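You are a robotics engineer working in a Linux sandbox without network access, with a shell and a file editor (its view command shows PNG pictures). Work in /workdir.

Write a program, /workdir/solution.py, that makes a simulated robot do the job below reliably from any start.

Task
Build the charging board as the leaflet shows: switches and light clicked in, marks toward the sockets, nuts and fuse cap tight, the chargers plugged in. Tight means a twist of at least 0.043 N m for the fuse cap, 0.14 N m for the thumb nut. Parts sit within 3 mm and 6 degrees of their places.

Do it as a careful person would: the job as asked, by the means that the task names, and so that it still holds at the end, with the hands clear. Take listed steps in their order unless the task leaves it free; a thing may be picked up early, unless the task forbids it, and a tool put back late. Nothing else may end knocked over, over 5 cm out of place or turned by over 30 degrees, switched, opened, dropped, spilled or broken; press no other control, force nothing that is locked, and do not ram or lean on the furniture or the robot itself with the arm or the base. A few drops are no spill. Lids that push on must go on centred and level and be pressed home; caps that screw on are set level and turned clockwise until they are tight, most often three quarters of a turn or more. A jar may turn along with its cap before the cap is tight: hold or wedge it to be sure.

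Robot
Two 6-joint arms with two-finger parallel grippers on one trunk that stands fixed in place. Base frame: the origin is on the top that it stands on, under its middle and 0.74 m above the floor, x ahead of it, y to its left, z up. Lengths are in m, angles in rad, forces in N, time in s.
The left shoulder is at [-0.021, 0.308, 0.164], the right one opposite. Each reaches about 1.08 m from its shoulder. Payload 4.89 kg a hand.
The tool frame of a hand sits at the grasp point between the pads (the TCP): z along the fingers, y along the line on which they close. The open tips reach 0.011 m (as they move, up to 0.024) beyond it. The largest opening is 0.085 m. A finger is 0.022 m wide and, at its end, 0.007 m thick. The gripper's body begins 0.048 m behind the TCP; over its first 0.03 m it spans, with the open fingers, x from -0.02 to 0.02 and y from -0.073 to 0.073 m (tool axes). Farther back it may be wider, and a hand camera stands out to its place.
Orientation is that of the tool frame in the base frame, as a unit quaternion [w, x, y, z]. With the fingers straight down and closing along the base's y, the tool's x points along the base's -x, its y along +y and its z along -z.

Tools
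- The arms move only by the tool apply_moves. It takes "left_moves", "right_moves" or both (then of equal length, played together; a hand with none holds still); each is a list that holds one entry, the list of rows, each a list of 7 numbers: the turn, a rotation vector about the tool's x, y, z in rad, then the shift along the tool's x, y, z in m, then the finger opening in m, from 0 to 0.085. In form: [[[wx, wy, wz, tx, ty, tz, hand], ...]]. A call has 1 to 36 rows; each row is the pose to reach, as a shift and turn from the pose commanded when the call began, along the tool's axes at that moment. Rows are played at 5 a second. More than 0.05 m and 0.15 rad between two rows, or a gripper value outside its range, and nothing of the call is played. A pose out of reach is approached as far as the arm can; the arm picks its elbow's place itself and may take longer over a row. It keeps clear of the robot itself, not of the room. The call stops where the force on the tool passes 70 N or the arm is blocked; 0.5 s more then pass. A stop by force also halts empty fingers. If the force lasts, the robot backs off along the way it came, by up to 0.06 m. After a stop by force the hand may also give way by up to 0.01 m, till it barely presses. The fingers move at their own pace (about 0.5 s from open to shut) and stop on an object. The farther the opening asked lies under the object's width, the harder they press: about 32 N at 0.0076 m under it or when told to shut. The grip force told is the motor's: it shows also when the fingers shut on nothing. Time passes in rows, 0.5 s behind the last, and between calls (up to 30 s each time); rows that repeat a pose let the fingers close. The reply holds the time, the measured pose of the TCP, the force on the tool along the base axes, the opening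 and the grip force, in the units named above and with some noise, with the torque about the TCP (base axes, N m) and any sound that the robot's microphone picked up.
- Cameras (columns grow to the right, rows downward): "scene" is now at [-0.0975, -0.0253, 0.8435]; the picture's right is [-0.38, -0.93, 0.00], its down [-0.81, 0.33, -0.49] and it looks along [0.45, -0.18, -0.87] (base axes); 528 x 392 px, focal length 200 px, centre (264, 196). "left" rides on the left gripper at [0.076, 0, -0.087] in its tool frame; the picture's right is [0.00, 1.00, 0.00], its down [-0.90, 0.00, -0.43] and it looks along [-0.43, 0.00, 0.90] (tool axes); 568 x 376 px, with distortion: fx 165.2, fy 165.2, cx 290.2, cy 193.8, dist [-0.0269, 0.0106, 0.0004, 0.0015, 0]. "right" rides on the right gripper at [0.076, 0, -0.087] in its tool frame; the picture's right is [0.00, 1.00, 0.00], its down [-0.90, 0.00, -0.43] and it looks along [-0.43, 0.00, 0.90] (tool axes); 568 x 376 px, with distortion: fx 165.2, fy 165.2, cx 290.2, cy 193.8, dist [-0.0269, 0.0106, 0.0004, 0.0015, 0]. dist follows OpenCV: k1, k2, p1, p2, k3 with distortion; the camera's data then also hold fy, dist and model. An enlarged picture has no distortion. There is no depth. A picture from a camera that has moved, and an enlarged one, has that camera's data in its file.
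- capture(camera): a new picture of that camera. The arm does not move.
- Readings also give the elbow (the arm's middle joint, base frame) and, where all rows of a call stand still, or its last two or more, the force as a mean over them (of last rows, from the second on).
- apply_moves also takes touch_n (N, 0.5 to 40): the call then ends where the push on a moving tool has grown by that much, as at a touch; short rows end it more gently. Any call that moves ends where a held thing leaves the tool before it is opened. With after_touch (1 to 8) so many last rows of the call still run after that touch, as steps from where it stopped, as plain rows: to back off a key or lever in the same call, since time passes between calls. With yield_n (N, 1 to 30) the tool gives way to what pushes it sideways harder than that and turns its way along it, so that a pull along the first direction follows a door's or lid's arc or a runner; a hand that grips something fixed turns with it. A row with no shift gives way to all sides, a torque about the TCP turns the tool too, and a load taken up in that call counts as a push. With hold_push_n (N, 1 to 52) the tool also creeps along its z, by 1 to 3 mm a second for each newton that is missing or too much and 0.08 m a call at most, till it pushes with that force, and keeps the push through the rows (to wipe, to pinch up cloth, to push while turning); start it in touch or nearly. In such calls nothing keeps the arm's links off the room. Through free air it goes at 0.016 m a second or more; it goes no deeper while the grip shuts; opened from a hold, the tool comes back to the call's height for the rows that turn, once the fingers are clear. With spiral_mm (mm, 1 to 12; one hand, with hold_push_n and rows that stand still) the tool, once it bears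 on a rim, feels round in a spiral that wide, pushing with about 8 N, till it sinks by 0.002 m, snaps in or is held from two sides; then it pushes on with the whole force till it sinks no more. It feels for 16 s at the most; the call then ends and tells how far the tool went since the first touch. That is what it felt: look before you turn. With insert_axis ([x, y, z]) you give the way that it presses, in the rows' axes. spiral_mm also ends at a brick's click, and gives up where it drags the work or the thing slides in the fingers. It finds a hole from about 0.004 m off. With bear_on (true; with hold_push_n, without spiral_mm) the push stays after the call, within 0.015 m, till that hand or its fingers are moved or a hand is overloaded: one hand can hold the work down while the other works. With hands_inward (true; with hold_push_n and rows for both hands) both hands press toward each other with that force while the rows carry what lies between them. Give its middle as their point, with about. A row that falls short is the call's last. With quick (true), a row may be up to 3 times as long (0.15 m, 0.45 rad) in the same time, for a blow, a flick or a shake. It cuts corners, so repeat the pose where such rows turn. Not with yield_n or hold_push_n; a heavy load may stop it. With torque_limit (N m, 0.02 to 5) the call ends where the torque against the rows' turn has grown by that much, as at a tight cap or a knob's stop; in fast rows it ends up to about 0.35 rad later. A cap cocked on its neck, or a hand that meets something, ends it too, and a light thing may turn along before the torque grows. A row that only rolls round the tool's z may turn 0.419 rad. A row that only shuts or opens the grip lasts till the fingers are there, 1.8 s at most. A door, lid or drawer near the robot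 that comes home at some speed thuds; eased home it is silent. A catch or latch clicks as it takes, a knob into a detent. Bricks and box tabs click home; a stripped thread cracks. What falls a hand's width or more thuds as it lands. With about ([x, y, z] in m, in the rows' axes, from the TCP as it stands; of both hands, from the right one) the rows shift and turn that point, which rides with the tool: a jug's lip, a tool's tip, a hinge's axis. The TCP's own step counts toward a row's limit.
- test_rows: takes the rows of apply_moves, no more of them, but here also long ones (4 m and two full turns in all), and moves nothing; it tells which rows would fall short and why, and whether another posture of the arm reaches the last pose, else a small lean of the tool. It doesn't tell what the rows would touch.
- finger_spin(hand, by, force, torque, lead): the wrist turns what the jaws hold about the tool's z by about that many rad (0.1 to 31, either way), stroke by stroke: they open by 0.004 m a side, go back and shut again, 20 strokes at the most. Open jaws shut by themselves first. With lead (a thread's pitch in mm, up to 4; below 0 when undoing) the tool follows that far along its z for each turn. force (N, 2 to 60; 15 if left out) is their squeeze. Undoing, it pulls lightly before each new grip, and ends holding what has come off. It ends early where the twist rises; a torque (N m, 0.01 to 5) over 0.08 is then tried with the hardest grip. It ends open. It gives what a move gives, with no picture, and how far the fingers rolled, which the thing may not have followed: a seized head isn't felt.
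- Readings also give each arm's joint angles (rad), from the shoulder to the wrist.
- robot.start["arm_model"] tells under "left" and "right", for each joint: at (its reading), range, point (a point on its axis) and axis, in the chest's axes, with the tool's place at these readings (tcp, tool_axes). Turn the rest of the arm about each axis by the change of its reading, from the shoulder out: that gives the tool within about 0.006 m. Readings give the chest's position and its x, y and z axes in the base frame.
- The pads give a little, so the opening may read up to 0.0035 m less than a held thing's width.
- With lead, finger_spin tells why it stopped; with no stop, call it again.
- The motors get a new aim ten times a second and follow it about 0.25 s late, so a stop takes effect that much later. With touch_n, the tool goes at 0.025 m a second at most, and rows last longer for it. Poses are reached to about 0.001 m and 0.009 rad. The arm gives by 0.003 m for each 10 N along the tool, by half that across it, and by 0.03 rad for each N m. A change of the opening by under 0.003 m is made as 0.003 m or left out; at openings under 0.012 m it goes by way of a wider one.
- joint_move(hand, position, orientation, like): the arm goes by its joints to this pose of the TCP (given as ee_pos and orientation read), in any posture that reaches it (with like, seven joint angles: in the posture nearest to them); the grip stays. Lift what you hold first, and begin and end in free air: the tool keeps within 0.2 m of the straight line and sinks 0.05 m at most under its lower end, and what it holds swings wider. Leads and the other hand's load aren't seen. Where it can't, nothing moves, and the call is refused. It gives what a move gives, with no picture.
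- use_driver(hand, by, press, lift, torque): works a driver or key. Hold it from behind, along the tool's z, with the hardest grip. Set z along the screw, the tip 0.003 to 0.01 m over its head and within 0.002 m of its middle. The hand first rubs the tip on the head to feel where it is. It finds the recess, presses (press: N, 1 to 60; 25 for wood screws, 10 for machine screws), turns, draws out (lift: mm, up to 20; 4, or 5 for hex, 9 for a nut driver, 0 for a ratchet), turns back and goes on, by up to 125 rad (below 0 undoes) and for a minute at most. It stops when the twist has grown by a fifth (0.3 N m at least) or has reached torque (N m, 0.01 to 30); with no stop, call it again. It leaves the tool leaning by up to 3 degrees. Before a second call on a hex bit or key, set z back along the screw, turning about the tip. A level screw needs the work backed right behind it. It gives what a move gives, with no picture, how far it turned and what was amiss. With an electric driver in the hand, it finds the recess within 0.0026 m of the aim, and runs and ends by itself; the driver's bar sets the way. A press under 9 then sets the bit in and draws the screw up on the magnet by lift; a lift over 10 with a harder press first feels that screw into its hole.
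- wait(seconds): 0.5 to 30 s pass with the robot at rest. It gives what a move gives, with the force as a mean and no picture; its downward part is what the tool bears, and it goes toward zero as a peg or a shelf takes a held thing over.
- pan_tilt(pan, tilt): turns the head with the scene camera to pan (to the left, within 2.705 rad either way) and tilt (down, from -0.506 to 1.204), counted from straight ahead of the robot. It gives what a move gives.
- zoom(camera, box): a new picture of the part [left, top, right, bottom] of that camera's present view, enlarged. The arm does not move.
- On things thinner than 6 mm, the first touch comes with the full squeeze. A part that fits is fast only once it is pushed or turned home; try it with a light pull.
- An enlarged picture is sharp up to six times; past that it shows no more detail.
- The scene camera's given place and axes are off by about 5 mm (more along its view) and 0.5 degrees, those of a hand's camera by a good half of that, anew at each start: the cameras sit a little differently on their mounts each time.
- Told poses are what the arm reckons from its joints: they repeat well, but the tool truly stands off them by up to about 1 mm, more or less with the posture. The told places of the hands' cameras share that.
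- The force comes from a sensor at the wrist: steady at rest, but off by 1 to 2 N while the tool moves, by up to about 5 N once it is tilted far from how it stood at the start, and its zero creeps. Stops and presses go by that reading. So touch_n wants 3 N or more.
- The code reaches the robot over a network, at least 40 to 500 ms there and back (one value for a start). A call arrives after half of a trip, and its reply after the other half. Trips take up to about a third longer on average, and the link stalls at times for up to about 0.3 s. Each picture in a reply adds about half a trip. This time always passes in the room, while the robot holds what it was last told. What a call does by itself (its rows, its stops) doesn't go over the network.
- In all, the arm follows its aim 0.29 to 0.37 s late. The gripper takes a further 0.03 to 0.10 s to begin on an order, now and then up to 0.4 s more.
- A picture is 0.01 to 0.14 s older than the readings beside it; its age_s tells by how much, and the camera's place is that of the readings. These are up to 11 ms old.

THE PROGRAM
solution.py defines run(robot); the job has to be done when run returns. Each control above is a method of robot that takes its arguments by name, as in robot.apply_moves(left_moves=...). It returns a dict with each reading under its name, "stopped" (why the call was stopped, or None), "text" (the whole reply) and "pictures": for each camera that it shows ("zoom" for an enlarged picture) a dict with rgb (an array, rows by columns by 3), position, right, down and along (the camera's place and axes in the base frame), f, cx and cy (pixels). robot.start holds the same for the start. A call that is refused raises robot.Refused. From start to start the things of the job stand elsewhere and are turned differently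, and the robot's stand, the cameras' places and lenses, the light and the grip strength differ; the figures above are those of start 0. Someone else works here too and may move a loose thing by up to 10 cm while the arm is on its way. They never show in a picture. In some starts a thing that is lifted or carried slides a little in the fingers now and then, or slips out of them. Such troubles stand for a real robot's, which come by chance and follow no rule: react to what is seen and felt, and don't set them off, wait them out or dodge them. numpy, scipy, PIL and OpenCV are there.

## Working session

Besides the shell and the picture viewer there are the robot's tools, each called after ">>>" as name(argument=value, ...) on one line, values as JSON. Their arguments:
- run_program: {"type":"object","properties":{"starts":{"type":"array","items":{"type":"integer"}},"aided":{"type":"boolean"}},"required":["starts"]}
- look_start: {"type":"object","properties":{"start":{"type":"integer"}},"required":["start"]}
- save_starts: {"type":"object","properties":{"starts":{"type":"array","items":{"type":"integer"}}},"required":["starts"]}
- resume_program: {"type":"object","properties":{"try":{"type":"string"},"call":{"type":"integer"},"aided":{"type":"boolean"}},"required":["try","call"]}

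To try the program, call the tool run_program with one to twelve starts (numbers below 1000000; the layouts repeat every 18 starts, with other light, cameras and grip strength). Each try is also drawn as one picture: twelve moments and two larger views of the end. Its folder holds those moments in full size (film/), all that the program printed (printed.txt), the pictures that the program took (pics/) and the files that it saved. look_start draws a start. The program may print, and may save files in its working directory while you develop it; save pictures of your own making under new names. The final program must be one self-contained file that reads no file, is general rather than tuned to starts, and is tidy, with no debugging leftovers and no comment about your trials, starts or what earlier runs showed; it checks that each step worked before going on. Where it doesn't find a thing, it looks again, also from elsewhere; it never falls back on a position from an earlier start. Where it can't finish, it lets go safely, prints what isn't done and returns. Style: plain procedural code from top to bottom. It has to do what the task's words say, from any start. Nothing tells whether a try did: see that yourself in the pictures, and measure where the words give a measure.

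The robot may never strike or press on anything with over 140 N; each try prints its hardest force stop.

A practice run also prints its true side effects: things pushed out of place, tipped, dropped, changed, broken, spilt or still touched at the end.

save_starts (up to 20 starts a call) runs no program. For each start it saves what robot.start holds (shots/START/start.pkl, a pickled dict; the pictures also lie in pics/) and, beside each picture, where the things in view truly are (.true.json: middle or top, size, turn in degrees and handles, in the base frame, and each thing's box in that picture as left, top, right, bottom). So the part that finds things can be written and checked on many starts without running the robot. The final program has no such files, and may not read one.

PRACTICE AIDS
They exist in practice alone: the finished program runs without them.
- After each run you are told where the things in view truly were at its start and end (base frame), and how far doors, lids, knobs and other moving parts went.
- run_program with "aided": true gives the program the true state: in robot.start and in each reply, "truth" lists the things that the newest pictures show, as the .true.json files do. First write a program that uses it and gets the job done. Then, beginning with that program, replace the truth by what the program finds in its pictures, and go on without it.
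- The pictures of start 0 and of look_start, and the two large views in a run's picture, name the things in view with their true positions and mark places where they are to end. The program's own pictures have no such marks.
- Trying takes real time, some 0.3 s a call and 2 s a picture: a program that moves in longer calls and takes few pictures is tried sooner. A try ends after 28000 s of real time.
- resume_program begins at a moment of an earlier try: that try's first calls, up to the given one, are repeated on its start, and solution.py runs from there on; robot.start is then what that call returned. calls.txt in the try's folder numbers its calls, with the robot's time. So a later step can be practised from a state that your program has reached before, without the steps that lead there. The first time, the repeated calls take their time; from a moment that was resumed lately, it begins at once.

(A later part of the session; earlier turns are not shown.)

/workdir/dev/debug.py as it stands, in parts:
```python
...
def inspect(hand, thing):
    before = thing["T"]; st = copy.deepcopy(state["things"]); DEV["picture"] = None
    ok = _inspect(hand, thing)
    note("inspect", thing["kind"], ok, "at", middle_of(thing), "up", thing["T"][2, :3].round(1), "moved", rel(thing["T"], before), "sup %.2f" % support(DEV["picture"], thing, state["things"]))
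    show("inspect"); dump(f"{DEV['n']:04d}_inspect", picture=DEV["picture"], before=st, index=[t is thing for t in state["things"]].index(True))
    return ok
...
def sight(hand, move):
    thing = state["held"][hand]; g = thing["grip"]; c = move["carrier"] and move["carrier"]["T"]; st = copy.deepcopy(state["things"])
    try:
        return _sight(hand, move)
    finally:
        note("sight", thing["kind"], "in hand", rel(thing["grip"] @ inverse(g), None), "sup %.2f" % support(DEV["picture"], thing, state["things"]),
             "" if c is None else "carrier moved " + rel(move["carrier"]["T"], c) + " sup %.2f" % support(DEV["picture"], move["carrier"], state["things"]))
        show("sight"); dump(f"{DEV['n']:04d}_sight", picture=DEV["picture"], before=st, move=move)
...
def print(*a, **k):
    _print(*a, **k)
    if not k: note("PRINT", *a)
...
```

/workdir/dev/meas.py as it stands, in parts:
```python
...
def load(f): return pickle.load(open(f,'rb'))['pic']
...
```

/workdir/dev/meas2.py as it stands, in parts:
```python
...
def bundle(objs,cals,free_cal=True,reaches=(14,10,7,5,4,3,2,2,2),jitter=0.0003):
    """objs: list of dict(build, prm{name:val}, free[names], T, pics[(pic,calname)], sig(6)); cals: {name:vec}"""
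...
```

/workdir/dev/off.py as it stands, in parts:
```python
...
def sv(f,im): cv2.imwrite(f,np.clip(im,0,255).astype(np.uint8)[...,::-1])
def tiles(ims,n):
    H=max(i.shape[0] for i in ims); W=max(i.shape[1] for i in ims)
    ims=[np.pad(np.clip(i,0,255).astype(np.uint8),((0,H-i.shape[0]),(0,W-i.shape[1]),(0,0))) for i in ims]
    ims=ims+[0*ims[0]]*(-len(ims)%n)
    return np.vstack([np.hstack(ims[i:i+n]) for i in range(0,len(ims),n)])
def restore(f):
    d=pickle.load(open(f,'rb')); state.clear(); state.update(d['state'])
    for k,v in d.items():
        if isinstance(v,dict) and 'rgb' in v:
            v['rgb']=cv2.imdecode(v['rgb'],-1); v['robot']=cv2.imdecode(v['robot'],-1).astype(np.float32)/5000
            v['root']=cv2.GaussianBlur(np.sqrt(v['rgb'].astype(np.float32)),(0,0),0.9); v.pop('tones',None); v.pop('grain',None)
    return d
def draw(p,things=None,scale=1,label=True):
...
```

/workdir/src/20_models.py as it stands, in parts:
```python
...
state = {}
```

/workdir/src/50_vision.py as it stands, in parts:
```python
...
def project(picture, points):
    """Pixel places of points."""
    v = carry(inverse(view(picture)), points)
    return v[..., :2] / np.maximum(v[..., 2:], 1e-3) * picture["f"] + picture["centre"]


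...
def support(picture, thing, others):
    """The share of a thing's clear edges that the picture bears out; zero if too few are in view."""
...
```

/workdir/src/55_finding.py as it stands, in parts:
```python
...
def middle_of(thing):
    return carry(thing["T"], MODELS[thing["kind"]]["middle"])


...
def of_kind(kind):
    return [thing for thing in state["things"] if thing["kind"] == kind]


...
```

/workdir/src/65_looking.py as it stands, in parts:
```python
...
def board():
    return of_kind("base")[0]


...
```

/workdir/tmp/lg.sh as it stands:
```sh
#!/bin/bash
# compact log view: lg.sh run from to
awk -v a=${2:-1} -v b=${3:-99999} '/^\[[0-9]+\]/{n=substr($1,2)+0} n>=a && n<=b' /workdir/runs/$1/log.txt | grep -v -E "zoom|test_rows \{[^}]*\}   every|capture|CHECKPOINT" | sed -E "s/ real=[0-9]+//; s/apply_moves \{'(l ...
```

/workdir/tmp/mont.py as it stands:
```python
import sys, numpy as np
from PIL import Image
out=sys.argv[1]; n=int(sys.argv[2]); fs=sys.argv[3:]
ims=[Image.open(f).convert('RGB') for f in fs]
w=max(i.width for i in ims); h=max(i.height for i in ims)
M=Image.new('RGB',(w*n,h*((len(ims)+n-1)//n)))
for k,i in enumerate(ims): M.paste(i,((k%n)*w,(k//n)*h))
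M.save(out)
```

```bash
cd /workdir; W=220 tmp/lg.sh 018_start4 775 835; cd runs/018_start4; ls 07[7-9][0-9]_*jpg 08[0-3][0-9]*jpg | tr '\n' ' '; python ../../tmp/mont.py ../../tmp/a.png 3 $(ls 078[0-9]_*jpg 079[0-9]*jpg 080[0-9]*jpg | head -9); python -c "
import cv2; i=cv2.imread('../../tmp/a.png'); cv2.imwrite('../../tmp/a.png',cv2.resize(i,None,fx=.7,fy=.7,interpolation=cv2.INTER_AREA))"
```

```text
[775] t=1642.8 r3} p=[ 0.6509 -0.5432 0.0994] F=[-1.3, 1.4, -1.1] o=0.056 g=0.2 
 plan white charger [ 0.6437 -0.5362 0.0359] 0.1s (right, FINAL, tilt 0, up then 1, w 44 o 60 cost 5.5)
[777] t=1645.8 r10} p=[ 0.6429 -0.5364 0.1042] F=[-0.3, 0.6, 0.7] o=0.06 g=0.1 
 inspect white charger True at [ 0.6438 -0.536 0.0359] up [0. 0. 1.] moved [-0.05 0.25 -0. ] rot [ 0. 0. -0.28] sup 0.93
 plan white charger [ 0.6438 -0.536 0.0359] 0.1s (right, FINAL, tilt 0, up then 1, w 44 o 60 cost 4.5)
[780] t=1649.9 r5, touch_n: 5.0} p=[ 0.6445 -0.536 0.0642] F=[0.1, 0.5, 0.6] o=0.06 g=0.1 
[781] t=1651.8 r1} p=[ 0.6445 -0.536 0.0644] F=[0.3, 0.5, 0.7] o=0.044 g=30.6 
 took white charger in hand [ 0.45 -0.1 0.33] rot [-0.03 0.06 0.05] sup 0.84 TRUE d=[-0.5 -0. 0.2] z=[0.007, 0.064] tilt=0
[784] t=1656.4 r16} p=[ 0.333 -0.2843 0.1344] F=[0.5, 0.2, -0.5] o=0.044 g=30.7 
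 sight white charger in hand [ 2.53 0.06 16.49] rot [ 0. -15.02 -0.02] sup 0.67 carrier moved [-0. 0.42 0. ] rot [ 0. 0. -0.09] sup 0.99
[786] t=1659.3 r5, touch_n: 5.0} p=[ 0.3384 -0.2898 0.1234] F=[-0.6, 1.4, 0.3] o=0.044 g=30.9 
 sight white charger in hand [0.12 0.04 0. ] rot [0. 0.01 0. ] sup 0.75 carrier moved [-0.08 -0.24 0. ] rot [0. 0. 0.04] sup 0.98
[788] t=1661.1 r4, touch_n: 4.0} p=[ 0.3388 -0.2899 0.1228] F=[0.0, 1.5, 1.1] o=0.044 g=31.4 TOUCH row 2
 off [ 0.28 0.19 25.13] rot [-0.11 -0.05 -0.07]
[789] t=1667.2 r10, hold_push_n: 8, spiral_mm: 3} p=[ 0.3378 -0.2918 0.134 ] F=[0.1, 0.2, 4.3] o=0.0 g=25.3 STOP stopped in row 10 (right hand): the held thing left the tool;  the right tool went since the first touch: [
 off [ 1.35 -1.78 36.26] rot [-0.05 -0.62 -0.44]
[790] t=1668.3 r1} p=[ 0.3376 -0.2917 0.1413] F=[-0.4, 1.0, -0.2] o=0.0 g=25.0 
[791] t=1670.2 r3, touch_n: 5.0} p=[ 0.3387 -0.2899 0.1219] F=[0.4, 1.2, 0.0] o=0.0 g=25.2 
 sight white charger in hand [ 0. -0. 0.] rot [0. 0. 0.] sup 0.06 carrier moved [0. 0. 0.] rot [0. 0. 0.] sup 0.70
 PRINT white charger: the white charger has slipped out
[793] t=1672.0 r1} p=[ 0.3386 -0.2899 0.1219] F=[0.3, 1.1, 0.1] o=0.0564 g=0.1 
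[794] t=1673.5 r3} p=[ 0.3383 -0.2898 0.1676] F=[-0.3, 1.1, 0.2] o=0.0564 g=0.1 
 plan white charger [ 0.7986 -0.4713 0.021 ] 0.3s (right, [0.612, -0.562, 0.03], tilt 38, up then 1, w 44 o 53 cost 9.7)
[796] t=1677.4 r13} p=[ 0.7898 -0.4892 0.0953] F=[-0.8, 0.4, 0.5] o=0.0532 g=0.0 
 inspect white charger True at [ 0.8014 -0.4719 0.021 ] up [1. 0. 0.] moved [ 0. -2.79 -0.66] rot [-0.25 0. -0. ] sup 1.00
 plan white charger [ 0.8014 -0.4719 0.021 ] 0.3s (right, [0.612, -0.562, 0.03], tilt 38, up then 1, w 44 o 60 cost 6.9)
[799] t=1682.6 r6, touch_n: 5.0} p=[ 0.7927 -0.4898 0.0271] F=[0.3, 0.1, 0.9] o=0.0604 g=0.0 
[800] t=1684.6 r1} p=[ 0.7928 -0.4898 0.0272] F=[0.2, 0.1, 1.3] o=0.044 g=30.7 
 took white charger in hand [ 0.48 0.05 -0.08] rot [-0.03 -0.01 0.02] sup 0.95 TRUE d=[-498.7 182. 43.8] z=[0.037, 0.093] tilt=78
[803] t=1690.1 r21} p=[ 0.6089 -0.556 0.1254] F=[1.9, -0.1, -0.7] o=0.044 g=30.4 
 sight white charger in hand [-0.93 -0.1 15.62] rot [ 0.01 4.19 -0.05] sup 0.96 carrier moved [ 0.92 -1.01 0. ] rot [0. 0. 0.02] sup 0.77
[805] t=1694.9 r6, touch_n: 3.0} p=[ 0.6053 -0.5433 0.0635] F=[2.2, 0.3, 1.7] o=0.044 g=30.7 TOUCH row 6
 off [ 0.33 0.84 -0.04] rot [-0.18 0.2 -0.28]
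[806] t=1696.2 r1} p=[ 0.6053 -0.5433 0.0635] F=[2.1, 0.3, 0.6] o=0.056 g=0.1 
[807] t=1697.6 r3} p=[ 0.6054 -0.5431 0.1087] F=[1.7, 0.2, -0.2] o=0.056 g=0.1 
 plan white charger [ 0.6138 -0.5616 0.0359] 0.1s (right, FINAL, tilt 0, up then 1, w 42 o 58 cost 9.1)
[809] t=1702.3 r18} p=[ 0.6138 -0.5614 0.1049] F=[0.0, 0.0, 1.3] o=0.0588 g=0.1 
 inspect white charger True at [ 0.6132 -0.5615 0.0359] up [0. 0. 1.] moved [ 0.31 0.44 -0. ] rot [ 0. 0. -0.3] sup 0.94
 plan white charger [ 0.6132 -0.5615 0.0359] 0.1s (right, FINAL, tilt 0, up then 1, w 42 o 58 cost 7.4)
[812] t=1706.4 r5, touch_n: 5.0} p=[ 0.6128 -0.5611 0.0635] F=[0.1, 1.0, 0.9] o=0.0588 g=0.0 
[813] t=1708.3 r1} p=[ 0.6128 -0.5611 0.0637] F=[0.2, 0.9, 1.3] o=0.042 g=30.9 
 took white charger in hand [ 0.14 -0.13 -0.63] rot [-0. -0.16 0.03] sup 0.87 
[816] t=1716.5 r34} p=[ 0.3324 -0.2842 0.1312] F=[0.6, 1.5, 0.2] o=0.042 g=31.3 
 sight white charger in hand [-0.03 0.04 0.04] rot [-0.01 0.07 -0.03] sup 0.93 carrier moved [ 0.2 -0.39 0. ] rot [ 0. 0. -0.05] sup 0.85
[818] t=1718.8 r4, touch_n: 5.0} p=[ 0.333 -0.285 0.1207] F=[0.6, 0.4, 2.1] o=0.042 g=31.3 TOUCH row 3
 off [-0.26 0.07 38.92] rot [-0.02 0.06 0.22]
 sight white charger in hand [-0.11 0.02 0.05] rot [-0.01 0.01 -0.03] sup 0.91 carrier moved [-0.23 -0.08 0. ] rot [0. 0. 0.05] sup 0.84
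[820] t=1720.6 r5, touch_n: 4.0} p=[ 0.3328 -0.2849 0.1207] F=[0.3, 1.0, 1.5] o=0.042 g=30.8 TOUCH row 2
 off [ 0.1 0.02 38.87] rot [-0.4 -0.51 -0.42]
[821] t=1734.6 r10, hold_push_n: 8, spiral_mm: 3} p=[ 0.3334 -0.2854 0.1115] F=[0.2, 0.8, 2.6] o=0.042 g=30.3 STOP stopped in row 10 (right hand): it sank and bears again, or is held from two sides;  the right tool went 
 off [ 0.29 -0.26 29.68] rot [-0.97 0.49 -1.66]
[822] t=1735.7 r1} p=[ 0.3331 -0.2852 0.1196] F=[-0.3, 0.2, -0.2] o=0.042 g=30.7 
[823] t=1737.3 r3, touch_n: 5.0} p=[ 0.3335 -0.2848 0.112 ] F=[0.5, 0.6, 3.0] o=0.042 g=31.0 TOUCH row 3
 off [ 0.31 0.9 30.17] rot [ 0.14 -0.12 0.04]
 sight white charger in hand [-0.25 0.03 0.02] rot [-0.02 0.11 0.02] sup 0.92 carrier moved [0.23 0.31 0. ] rot [0. 0. 0.] sup 0.85
[825] t=1739.1 r4, touch_n: 4.0} p=[ 0.333 -0.2852 0.1121] F=[0.5, 1.5, 1.7] o=0.042 g=30.9 TOUCH row 2
 off [-0.05 0.14 30.26] rot [ 0.03 -0.1 0.02]
[826] t=1746.0 r10, hold_push_n: 8, spiral_mm: 4} p=[ 0.3353 -0.2869 0.1047] F=[0.3, 0.2, 1.7] o=0.042 g=30.4 STOP stopped in row 10 (right hand): it sank and bears again, or is held from two sides;  the right tool went 
 off [ 2.67 0.54 22.86] rot [ 0.12 0.11 -0.49]
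[827] t=1747.1 r1} p=[ 0.3351 -0.2869 0.1125] F=[1.0, 0.5, -0.3] o=0.042 g=30.2 
[828] t=1748.6 r3, touch_n: 5.0} p=[ 0.3327 -0.2856 0.1069] F=[0.7, 0.9, 0.2] o=0.042 g=30.8 
 sight white charger in hand [-0.02 0.03 0.02] rot [-0.01 0.13 0.02] sup 0.84 carrier moved [ 0.09 -0.22 0. ] rot [0. 0. 0.02] sup 0.85
[830] t=1750.8 r4, touch_n: 4.0} p=[ 0.3331 -0.285 0.0973] F=[0.1, 0.5, 0.4] o=0.042 g=31.0 TOUCH row 3
 off [-0.24 0.32 15.43] rot [-0.46 -0.06 -0.03]
[831] t=1753.6 r10, hold_push_n: 30} p=[ 0.3348 -0.2842 0.095 ] F=[-1.6, 2.4, 27.4] o=0.042 g=30.7 
 off [ 0.09 1.78 13.13] rot [-0.95 0.53 -0.24]
[832] t=1755.7 r1} p=[ 0.3349 -0.2842 0.0955] F=[0.5, 0.3, 0.7] o=0.0468 g=0.1 
[833] t=1757.2 r3} p=[ 0.3319 -0.2854 0.1291] F=[-0.2, 0.5, 0.8] o=0.0468 g=0.1 
[834] t=1758.7 r3} p=[ 0.3322 -0.2853 0.1397] F=[0.0, 0.5, 0.3] o=0.06 g=0.1 
 proud white charger None sup 0.09 TRUE d=[-39. -8.4 12.1] z=[0.038, 0.095] tilt=75
 STEP 16 (black charger, (0, 33, 48), 22, 30, 0)
 plan black charger [ 0.3249 -0.5488 0.021 ] 0.6s (right, [0.577, -0.61, 0.03], tilt 45, up then 1, w 44 o 60 cost 7.5)
0772_sight.jpg 0778_inspect.jpg 0782_took.jpg 0785_sight.jpg 0787_sight.jpg 0792_sight.jpg 0797_inspect.jpg 0801_took.jpg 0804_sight.jpg 0810_inspect.jpg 0814_took.jpg 0817_sight.jpg 0819_sight.jpg 0824_sight.jpg 0829_sight.jpg 0835_done.jpg 0838_inspect.jpg 
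```

View /workdir/tmp/a.png

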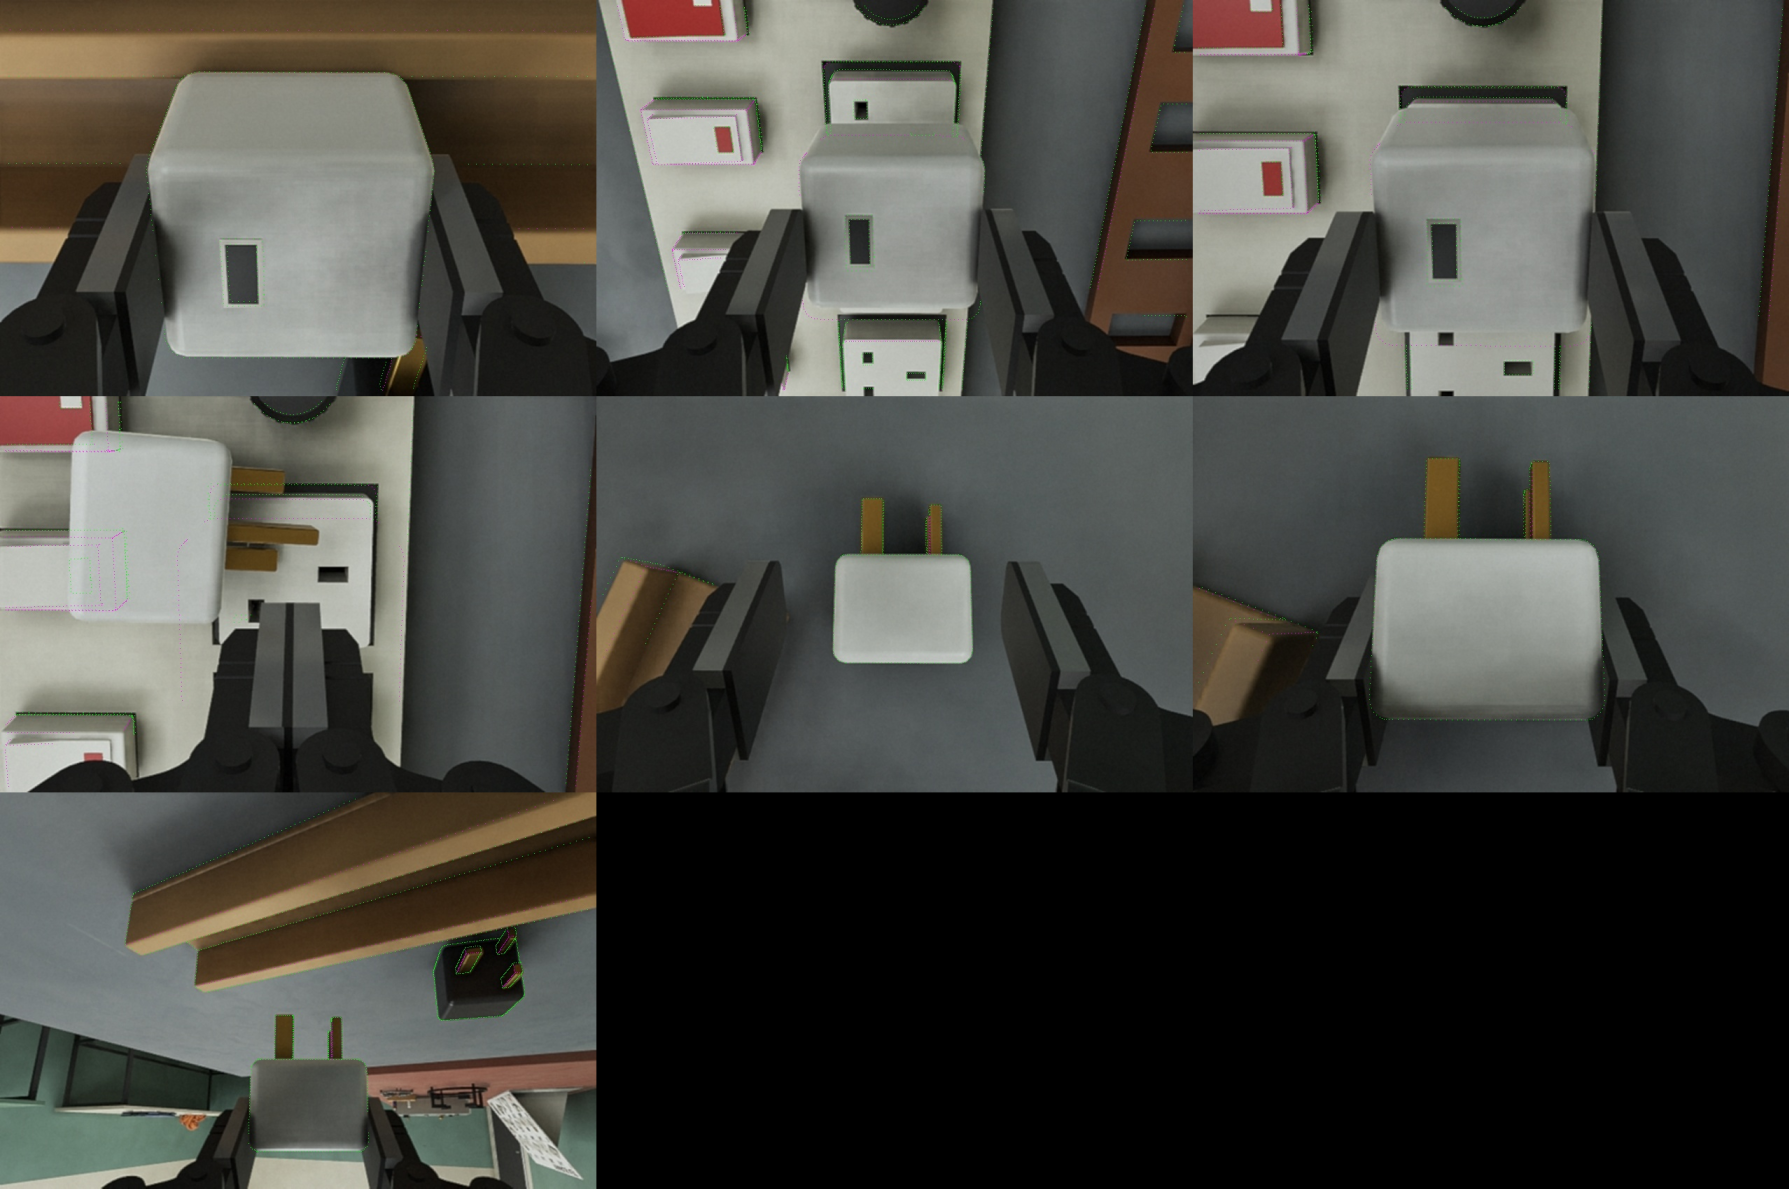

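```bash
cd /workdir; W=200 tmp/lg.sh 018_start0 12 40; ls runs/018_start0 | head -12; cat > tmp/t20.py <<'EOF'
exec(open('/workdir/dev/off.py').read())
ims=[]
for f in sorted(glob.glob('runs/018_start0/*bundle.pkl'))[:2]:
    d=restore(f); ps=[d[f'p{i}'] for i in range(4)]
    print(f,board()['T'][:3,3],[ (t['name'],t['centre']) for t in d['truth'] if 'base' in t['name']], state['mount'][ps[0]['camera']][:3,3], [round(support(p,board(),state['things']),2) for p in ps])
    ims+=[draw(p,[board()]) for p in ps]
sv('tmp/a.png',tiles([cv2.resize(i,None,fx=.8,fy=.8,interpolation=cv2.INTER_AREA) for i in ims],4))
EOF
python tmp/t20.py
```

```text
 survey missing {stand: 1, fuse: 1}
 STEP 0 (socket, (-60, 33, 18), 18, 8, 0)
 plan socket [ 0.1527 -0.3493 0.015 ] 0.6s (left, [0.3, -0.56, 0.0], tilt 29, up then 1, w 50 o 66 cost 8.9)
[14] t=54.8 l20} p=[ 0.314 -0.3016 0.1824] F=[0.1, 0.0, -0.4] o=0.0853 g=0.0 
[17] t=59.7 l14} p=[ 0.4223 -0.4361 0.163 ] F=[-0.6, 0.1, 0.5] o=0.0853 g=0.1 
[20] t=64.4 l12} p=[ 0.4583 -0.3511 0.1639] F=[0.2, 0.5, 0.1] o=0.0853 g=0.1 
[23] t=68.0 l7} p=[ 0.3142 -0.2298 0.1642] F=[0.4, 0.5, -0.1] o=0.0853 g=0.0 
 PRINT socket: the views of the board do not agree
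 plan socket [ 0.1955 -0.1986 0.015 ] 0.1s (left, FINAL, tilt 0, up then 1, w 44 o 60 cost 10.8)
[26] t=72.0 l5} p=[ 0.3135 -0.3 0.1795] F=[-0.1, -0.1, -0.2] o=0.0853 g=0.1 
[29] t=77.0 l14} p=[ 0.4826 -0.4016 0.1639] F=[0.0, 0.8, -0.2] o=0.0853 g=0.1 
[32] t=82.1 l15} p=[ 0.3282 -0.3854 0.1639] F=[-0.7, -0.8, -0.4] o=0.0853 g=0.1 
[35] t=87.1 l14} p=[ 0.2453 -0.3002 0.1642] F=[-0.4, -0.8, -0.4] o=0.0853 g=0.1 
 mount left [-0.24 2.34 -5.24] rot [ 0.12 -0.11 0. ] scene [-16.44 47.57 -21.52] rot [-0. -0.23 -0.68] base [ 364.74 -343.11 -0. ] rot [ 0. 0. -44.94]
[38] t=96.7 l32} p=[ 0.1954 -0.1983 0.0924] F=[0.2, -0.5, 0.1] o=0.0603 g=0.1 
 inspect socket False at [ 0.1588 -0.158 0.015 ] up [0. 0. 1.] moved [0. 0. 0.] rot [0. 0. 0.] sup 0.00
 PRINT socket: the socket is not where it was seen
 plan socket [ 0.0115 -0.0969 0.015 ] 0.1s (right, FINAL, tilt 0, up then 1, w 44 o 60 cost 20.2)
0012_survey.jpg
0012_survey.pkl
0024_bundle.pkl
0036_adjust.jpg
0036_bundle.pkl
0039_inspect.jpg
0039_inspect.pkl
0053_adjust.jpg
0053_bundle.pkl
0059_inspect.jpg
0059_inspect.pkl
0064_inspect.jpg
runs/018_start0/0024_bundle.pkl [ 0.3725 -0.3695 -0.    ] [('charging board base', [0.365, -0.344, 0.026])] [-0.0073 -0.0226  0.0009] [np.float64(0.3), np.float64(0.3), np.float64(0.15), np.float64(0.38)]
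runs/018_start0/0036_bundle.pkl [ 0.3647 -0.3431 -0.    ] [('charging board base', [0.365, -0.344, 0.026])] [-0.0003  0.0023 -0.0053] [np.float64(0.99), np.float64(0.99), np.float64(0.99), np.float64(0.98)]
```

View /workdir/tmp/a.png

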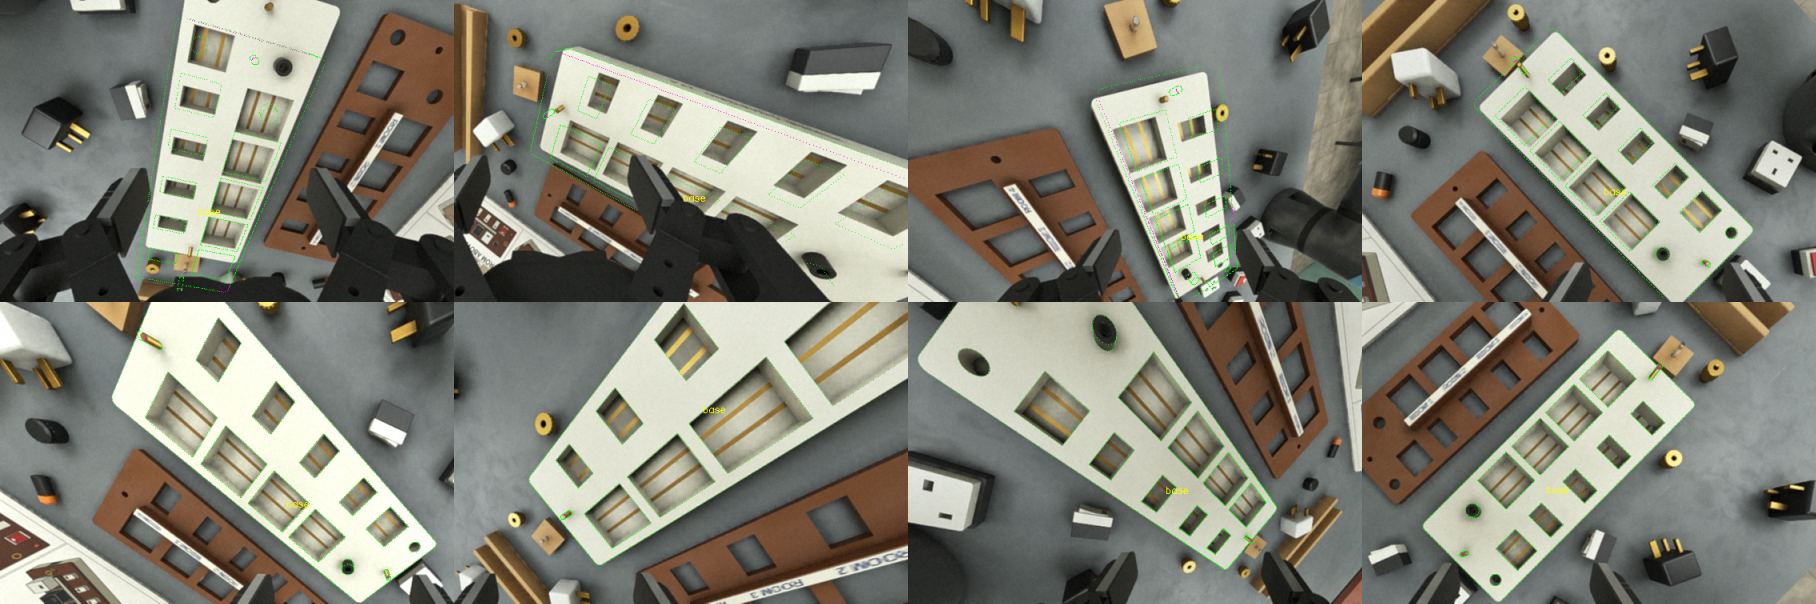

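```bash
cd /workdir; cat > tmp/t20.py <<'EOF'
exec(open('/workdir/dev/off.py').read())
d=restore('runs/018_start0/0012_survey.pkl'); p=d['picture']
b=board(); print(b['T'][:3,3],{k:b[k] for k in('support','fill','seen','score')})
im=draw(p); u,v=project(p,middle_of(b)).astype(int)
sv('tmp/a.png',cv2.resize(im[max(v-300,0):v+300,max(u-400,0):u+400],None,fx=1.6,fy=1.6))
for t in d['truth']:
    if t['name'] in('charging board base','board cover'): print(t['name'],t['centre'])
print(of_kind('cover')[0]['T'][:3,3])
EOF
python tmp/t20.py
```

```text
[ 0.3983 -0.3857 -0.    ] {'support': np.float64(0.6438095238095238), 'fill': np.float64(2.6513875825399262), 'seen': np.float64(1.0), 'score': np.float64(0.10695261593489942)}
charging board base [0.365, -0.344, 0.026]
board cover [0.488, -0.205, 0.011]
[ 0.4782 -0.2035  0.    ]
```

View /workdir/tmp/a.png

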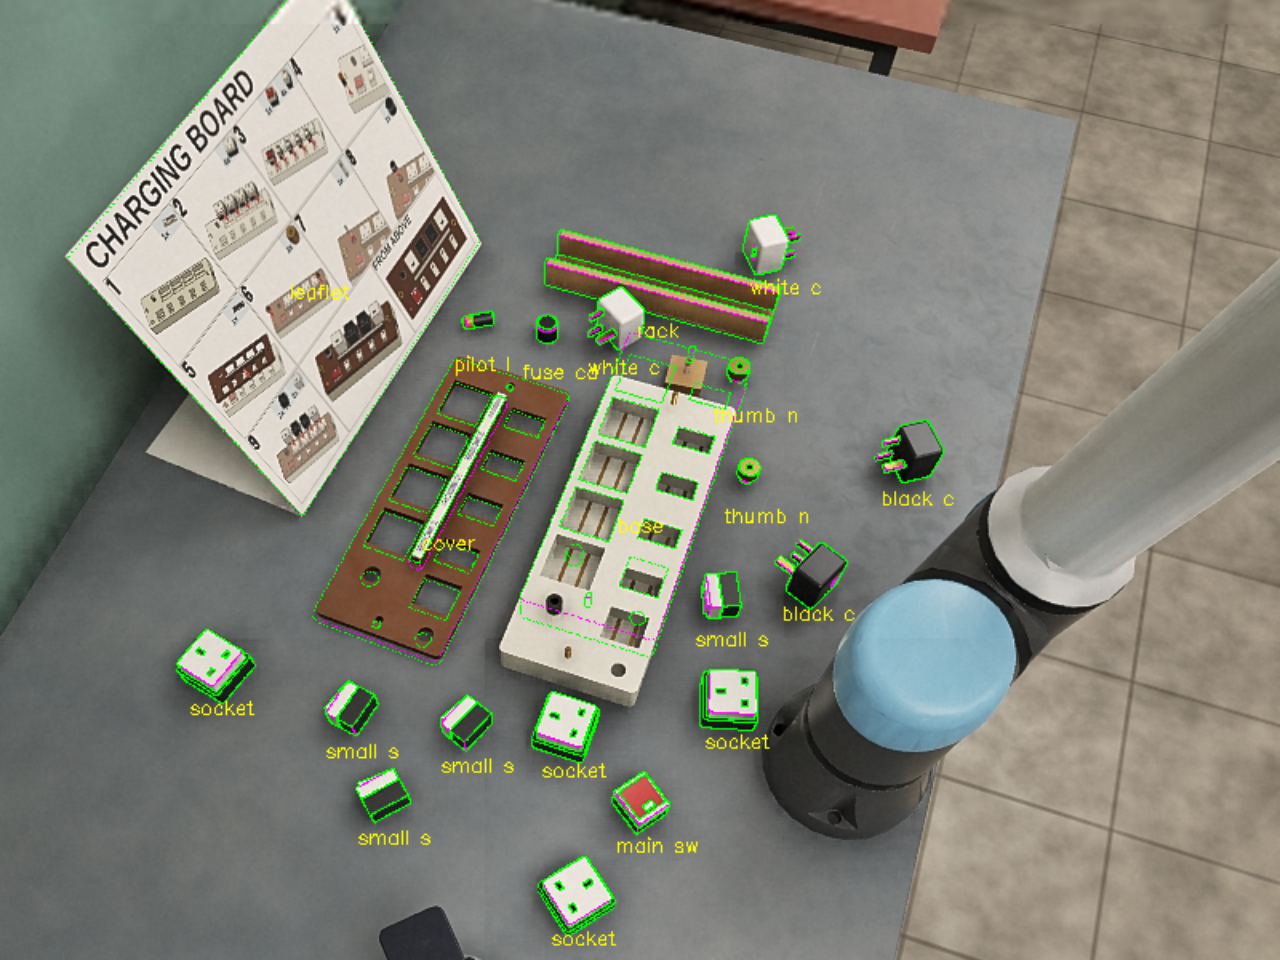

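```bash
cd /workdir; python - <<'EOF'
import pickle,glob
d=pickle.load(open('runs/018_start9/0166_inspect.pkl','rb'))
for t in d['truth']: print(t)
print(len(glob.glob('runs/018*/*inspect.pkl')),len(glob.glob('runs/018*/*sight.pkl')),len(glob.glob('runs/018*/*wide.pkl')),len(glob.glob('runs/018*/*done.pkl')))
d=pickle.load(open('runs/018_start4/0835_done.pkl','rb'))
for t in d['truth']: print(t)
EOF
cat tmp/t3.py
```

```text
{'name': 'charging board base', 'centre': [0.376, 0.338, 0.026], 'size': [0.352, 0.136, 0.052], 'yaw': -134.0, 'tilt': 0, 'foot_top_z': [0.0, 0.052]}
{'name': 'socket module', 'centre': [0.442, 0.359, 0.033], 'size': [0.05, 0.05, 0.03], 'yaw': -134.0, 'tilt': 0, 'foot_top_z': [0.018, 0.048]}
{'name': 'socket module', 'centre': [0.4, 0.316, 0.033], 'size': [0.05, 0.05, 0.03], 'yaw': -134.0, 'tilt': 0, 'foot_top_z': [0.018, 0.048]}
{'name': 'socket module', 'centre': [0.359, 0.272, 0.033], 'size': [0.05, 0.05, 0.03], 'yaw': -134.0, 'tilt': 0, 'foot_top_z': [0.018, 0.048]}
{'name': 'socket module', 'centre': [0.317, 0.229, 0.033], 'size': [0.05, 0.05, 0.03], 'yaw': -134.0, 'tilt': 0, 'foot_top_z': [0.018, 0.048]}
{'name': 'board cover', 'centre': [0.518, 0.224, 0.011], 'size': [0.35, 0.136, 0.021], 'yaw': -133.0, 'tilt': 0, 'foot_top_z': [0.0, 0.021]}
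{'name': 'fuse', 'centre': [0.238, 0.168, 0.017], 'size': [0.006, 0.006, 0.025], 'yaw': -153.0, 'tilt': 0, 'foot_top_z': [0.004, 0.029]}
{'name': 'small switch', 'centre': [0.377, 0.58, 0.011], 'size': [0.022, 0.038, 0.034], 'yaw': 102.0, 'tilt': 90, 'foot_top_z': [0.0, 0.022]}
{'name': 'small switch', 'centre': [0.467, 0.571, 0.011], 'size': [0.022, 0.038, 0.034], 'yaw': -55.0, 'tilt': 90, 'foot_top_z': [0.0, 0.022]}
{'name': 'small switch', 'centre': [0.781, 0.393, 0.011], 'size': [0.022, 0.038, 0.034], 'yaw': 105.0, 'tilt': 90, 'foot_top_z': [0.0, 0.022]}
{'name': 'small switch', 'centre': [0.587, 0.464, 0.011], 'size': [0.022, 0.038, 0.034], 'yaw': -42.0, 'tilt': 90, 'foot_top_z': [0.0, 0.022]}
{'name': 'main switch', 'centre': [0.428, 0.445, 0.035], 'size': [0.034, 0.038, 0.034], 'yaw': -134.0, 'tilt': 0, 'foot_top_z': [0.018, 0.052]}
{'name': 'pilot light', 'centre': [0.174, 0.195, 0.007], 'size': [0.014, 0.014, 0.035], 'yaw': -20.0, 'tilt': 90, 'foot_top_z': [0.0, 0.014]}
{'name': 'thumb nut', 'centre': [0.027, 0.109, 0.009], 'size': [0.022, 0.021, 0.017], 'yaw': 125.0, 'tilt': 0, 'foot_top_z': [0.0, 0.017]}
{'name': 'thumb nut', 'centre': [0.239, 0.396, 0.009], 'size': [0.022, 0.021, 0.017], 'yaw': -167.0, 'tilt': 0, 'foot_top_z': [0.0, 0.017]}
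{'name': 'fuse cap', 'centre': [0.171, 0.3, 0.01], 'size': [0.024, 0.024, 0.019], 'yaw': -126.0, 'tilt': 0, 'foot_top_z': [0.0, 0.019]}
350 203 97 38
{'name': 'charging board base', 'centre': [0.355, -0.351, 0.026], 'size': [0.352, 0.136, 0.052], 'yaw': -44.0, 'tilt': 0, 'foot_top_z': [0.0, 0.052]}
{'name': 'socket module', 'centre': [0.42, -0.368, 0.033], 'size': [0.05, 0.05, 0.03], 'yaw': -44.0, 'tilt': 0, 'foot_top_z': [0.018, 0.048]}
{'name': 'socket module', 'centre': [0.464, -0.41, 0.033], 'size': [0.05, 0.05, 0.03], 'yaw': -43.0, 'tilt': 0, 'foot_top_z': [0.018, 0.048]}
{'name': 'socket module', 'centre': [0.377, -0.327, 0.033], 'size': [0.05, 0.05, 0.03], 'yaw': -44.0, 'tilt': 0, 'foot_top_z': [0.018, 0.048]}
{'name': 'socket module', 'centre': [0.334, -0.285, 0.033], 'size': [0.05, 0.05, 0.03], 'yaw': -43.0, 'tilt': 0, 'foot_top_z': [0.018, 0.048]}
{'name': 'board cover', 'centre': [0.506, -0.208, 0.011], 'size': [0.35, 0.136, 0.021], 'yaw': -43.0, 'tilt': 0, 'foot_top_z': [0.0, 0.021]}
{'name': 'small switch', 'centre': [0.372, -0.419, 0.035], 'size': [0.022, 0.038, 0.034], 'yaw': -44.0, 'tilt': 0, 'foot_top_z': [0.018, 0.052]}
{'name': 'small switch', 'centre': [0.328, -0.377, 0.035], 'size': [0.022, 0.038, 0.034], 'yaw': -44.0, 'tilt': 0, 'foot_top_z': [0.018, 0.052]}
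{'name': 'small switch', 'centre': [0.285, -0.336, 0.035], 'size': [0.022, 0.038, 0.034], 'yaw': -44.0, 'tilt': 0, 'foot_top_z': [0.018, 0.052]}
{'name': 'small switch', 'centre': [0.415, -0.46, 0.035], 'size': [0.022, 0.038, 0.034], 'yaw': -43.0, 'tilt': 0, 'foot_top_z': [0.018, 0.052]}
{'name': 'main switch', 'centre': [0.247, -0.3, 0.035], 'size': [0.034, 0.038, 0.034], 'yaw': -43.0, 'tilt': 0, 'foot_top_z': [0.018, 0.052]}
{'name': 'pilot light', 'centre': [0.209, -0.275, 0.036], 'size': [0.014, 0.014, 0.035], 'yaw': -103.0, 'tilt': 0, 'foot_top_z': [0.018, 0.053]}
{'name': 'thumb nut', 'centre': [0.241, -0.238, 0.053], 'size': [0.022, 0.021, 0.017], 'yaw': 142.0, 'tilt': 0, 'foot_top_z': [0.044, 0.061]}
{'name': 'thumb nut', 'centre': [0.466, -0.463, 0.053], 'size': [0.022, 0.021, 0.017], 'yaw': 69.0, 'tilt': 0, 'foot_top_z': [0.044, 0.061]}
{'name': 'fuse cap', 'centre': [0.293, -0.247, 0.055], 'size': [0.024, 0.024, 0.019], 'yaw': -121.0, 'tilt': 0, 'foot_top_z': [0.045, 0.064]}
{'name': 'phone charger', 'centre': [0.294, -0.294, 0.066], 'size': [0.042, 0.044, 0.057], 'yaw': -44.0, 'tilt': 75, 'foot_top_z': [0.038, 0.095]}
exec(open('/workdir/dev/off.py').read())
cv2.setNumThreads(1)
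_id=identify
def identify(picture,pixel,guesses,span,others):
    r=_id(picture,pixel,guesses,span,others)
    if r is None: rej.append(pixel)
    return r
for f in sys.argv[1:]:
    d=restore(f); p=d["picture"]; rej=[]; p["robot"]=robot_depth(p); n=int(f.split('_start')[1].split('/')[0])%18
    if not isinstance(state['table'],tuple):
        raw=dict(rgb=cv2.resize(p['rgb'],None,fx=1/3,fy=1/3,interpolation=cv2.INTER_AREA),f=p['f']/3,cx=(p['centre'][0]+.5)/3,cy=(p['centre'][1]+.5)/3,position=p['told'][:3,3],right=p['told'][:3,0],down=p['told'][:3,1],along=p['told'][:3,2]); find_table(prepare('scene',raw))
    t=time.time(); update_from(p)
    print(n,'%.1f'%(time.time()-t),'rej',len(rej),'missing',{k:COUNTS[k]-len(of_kind(k)) for k in COUNTS if len(of_kind(k))<COUNTS[k]},flush=True)
    pickle.dump(dict(state),open(f'/workdir/tmp/st/{n}.pkl','wb'))
    tr=true_things(n)+(d.get('truth') or [])
    for t in state['things']:
        if t['kind']=='fuse': continue
        c=[x for x in tr if NAMES.get(x['name'],x['name']) in t['kind'] and (t['kind'] not in CHARGERS or np.linalg.norm(x['centre']-middle_of(t))<0.05) and x['name']!='fuse']
        x=min(c,key=lambda x:np.linalg.norm(x['centre']-middle_of(t))) if c else None
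        R=t['T'][:3,:3]; yaw=np.degrees(np.arctan2(R[1,0],R[0,0]) if abs(R[2,2])>.9 else np.arctan2(-R[1,2],-R[0,2]))
        odd=(t['support']<0.7 and t['kind'] not in LARGE) or t['fill']<1.2 or (x is not None and (np.linalg.norm(middle_of(t)-x['centre'])>0.025 or abs(np.degrees(np.arccos(R[2,2]))-x['tilt'])>5 or (x['tilt']==0 and t['kind'] not in ROUND and abs((yaw-x['yaw']+180)%360-180)>5))) or (x is None and t['kind'] in CHARGERS and R[2,0]<.9) or (t['kind']=='small switch' and R[2,0]<.9)
        if odd or len(sys.argv)<3: print('  %-14s'%t['kind'],middle_of(t),'up',R[2].round().astype(int),'score %.1f fill %.2f seen %.2f sup %.2f'%(t['score']*1e4,t['fill'],t['seen'],t['support']), '' if x is None else 'err %s dyaw %.0f tilt %s'%(((middle_of(t)-x['centre'])*1e3).round(),(yaw-x['yaw']+180)%360-180,x['tilt']))
    im=draw(p)
    for q in rej: cv2.circle(im,(int(q[0]),int(q[1])),6,(255,0,0),2)
    sv(f'/workdir/tmp/st/{n}.jpg',im)
```

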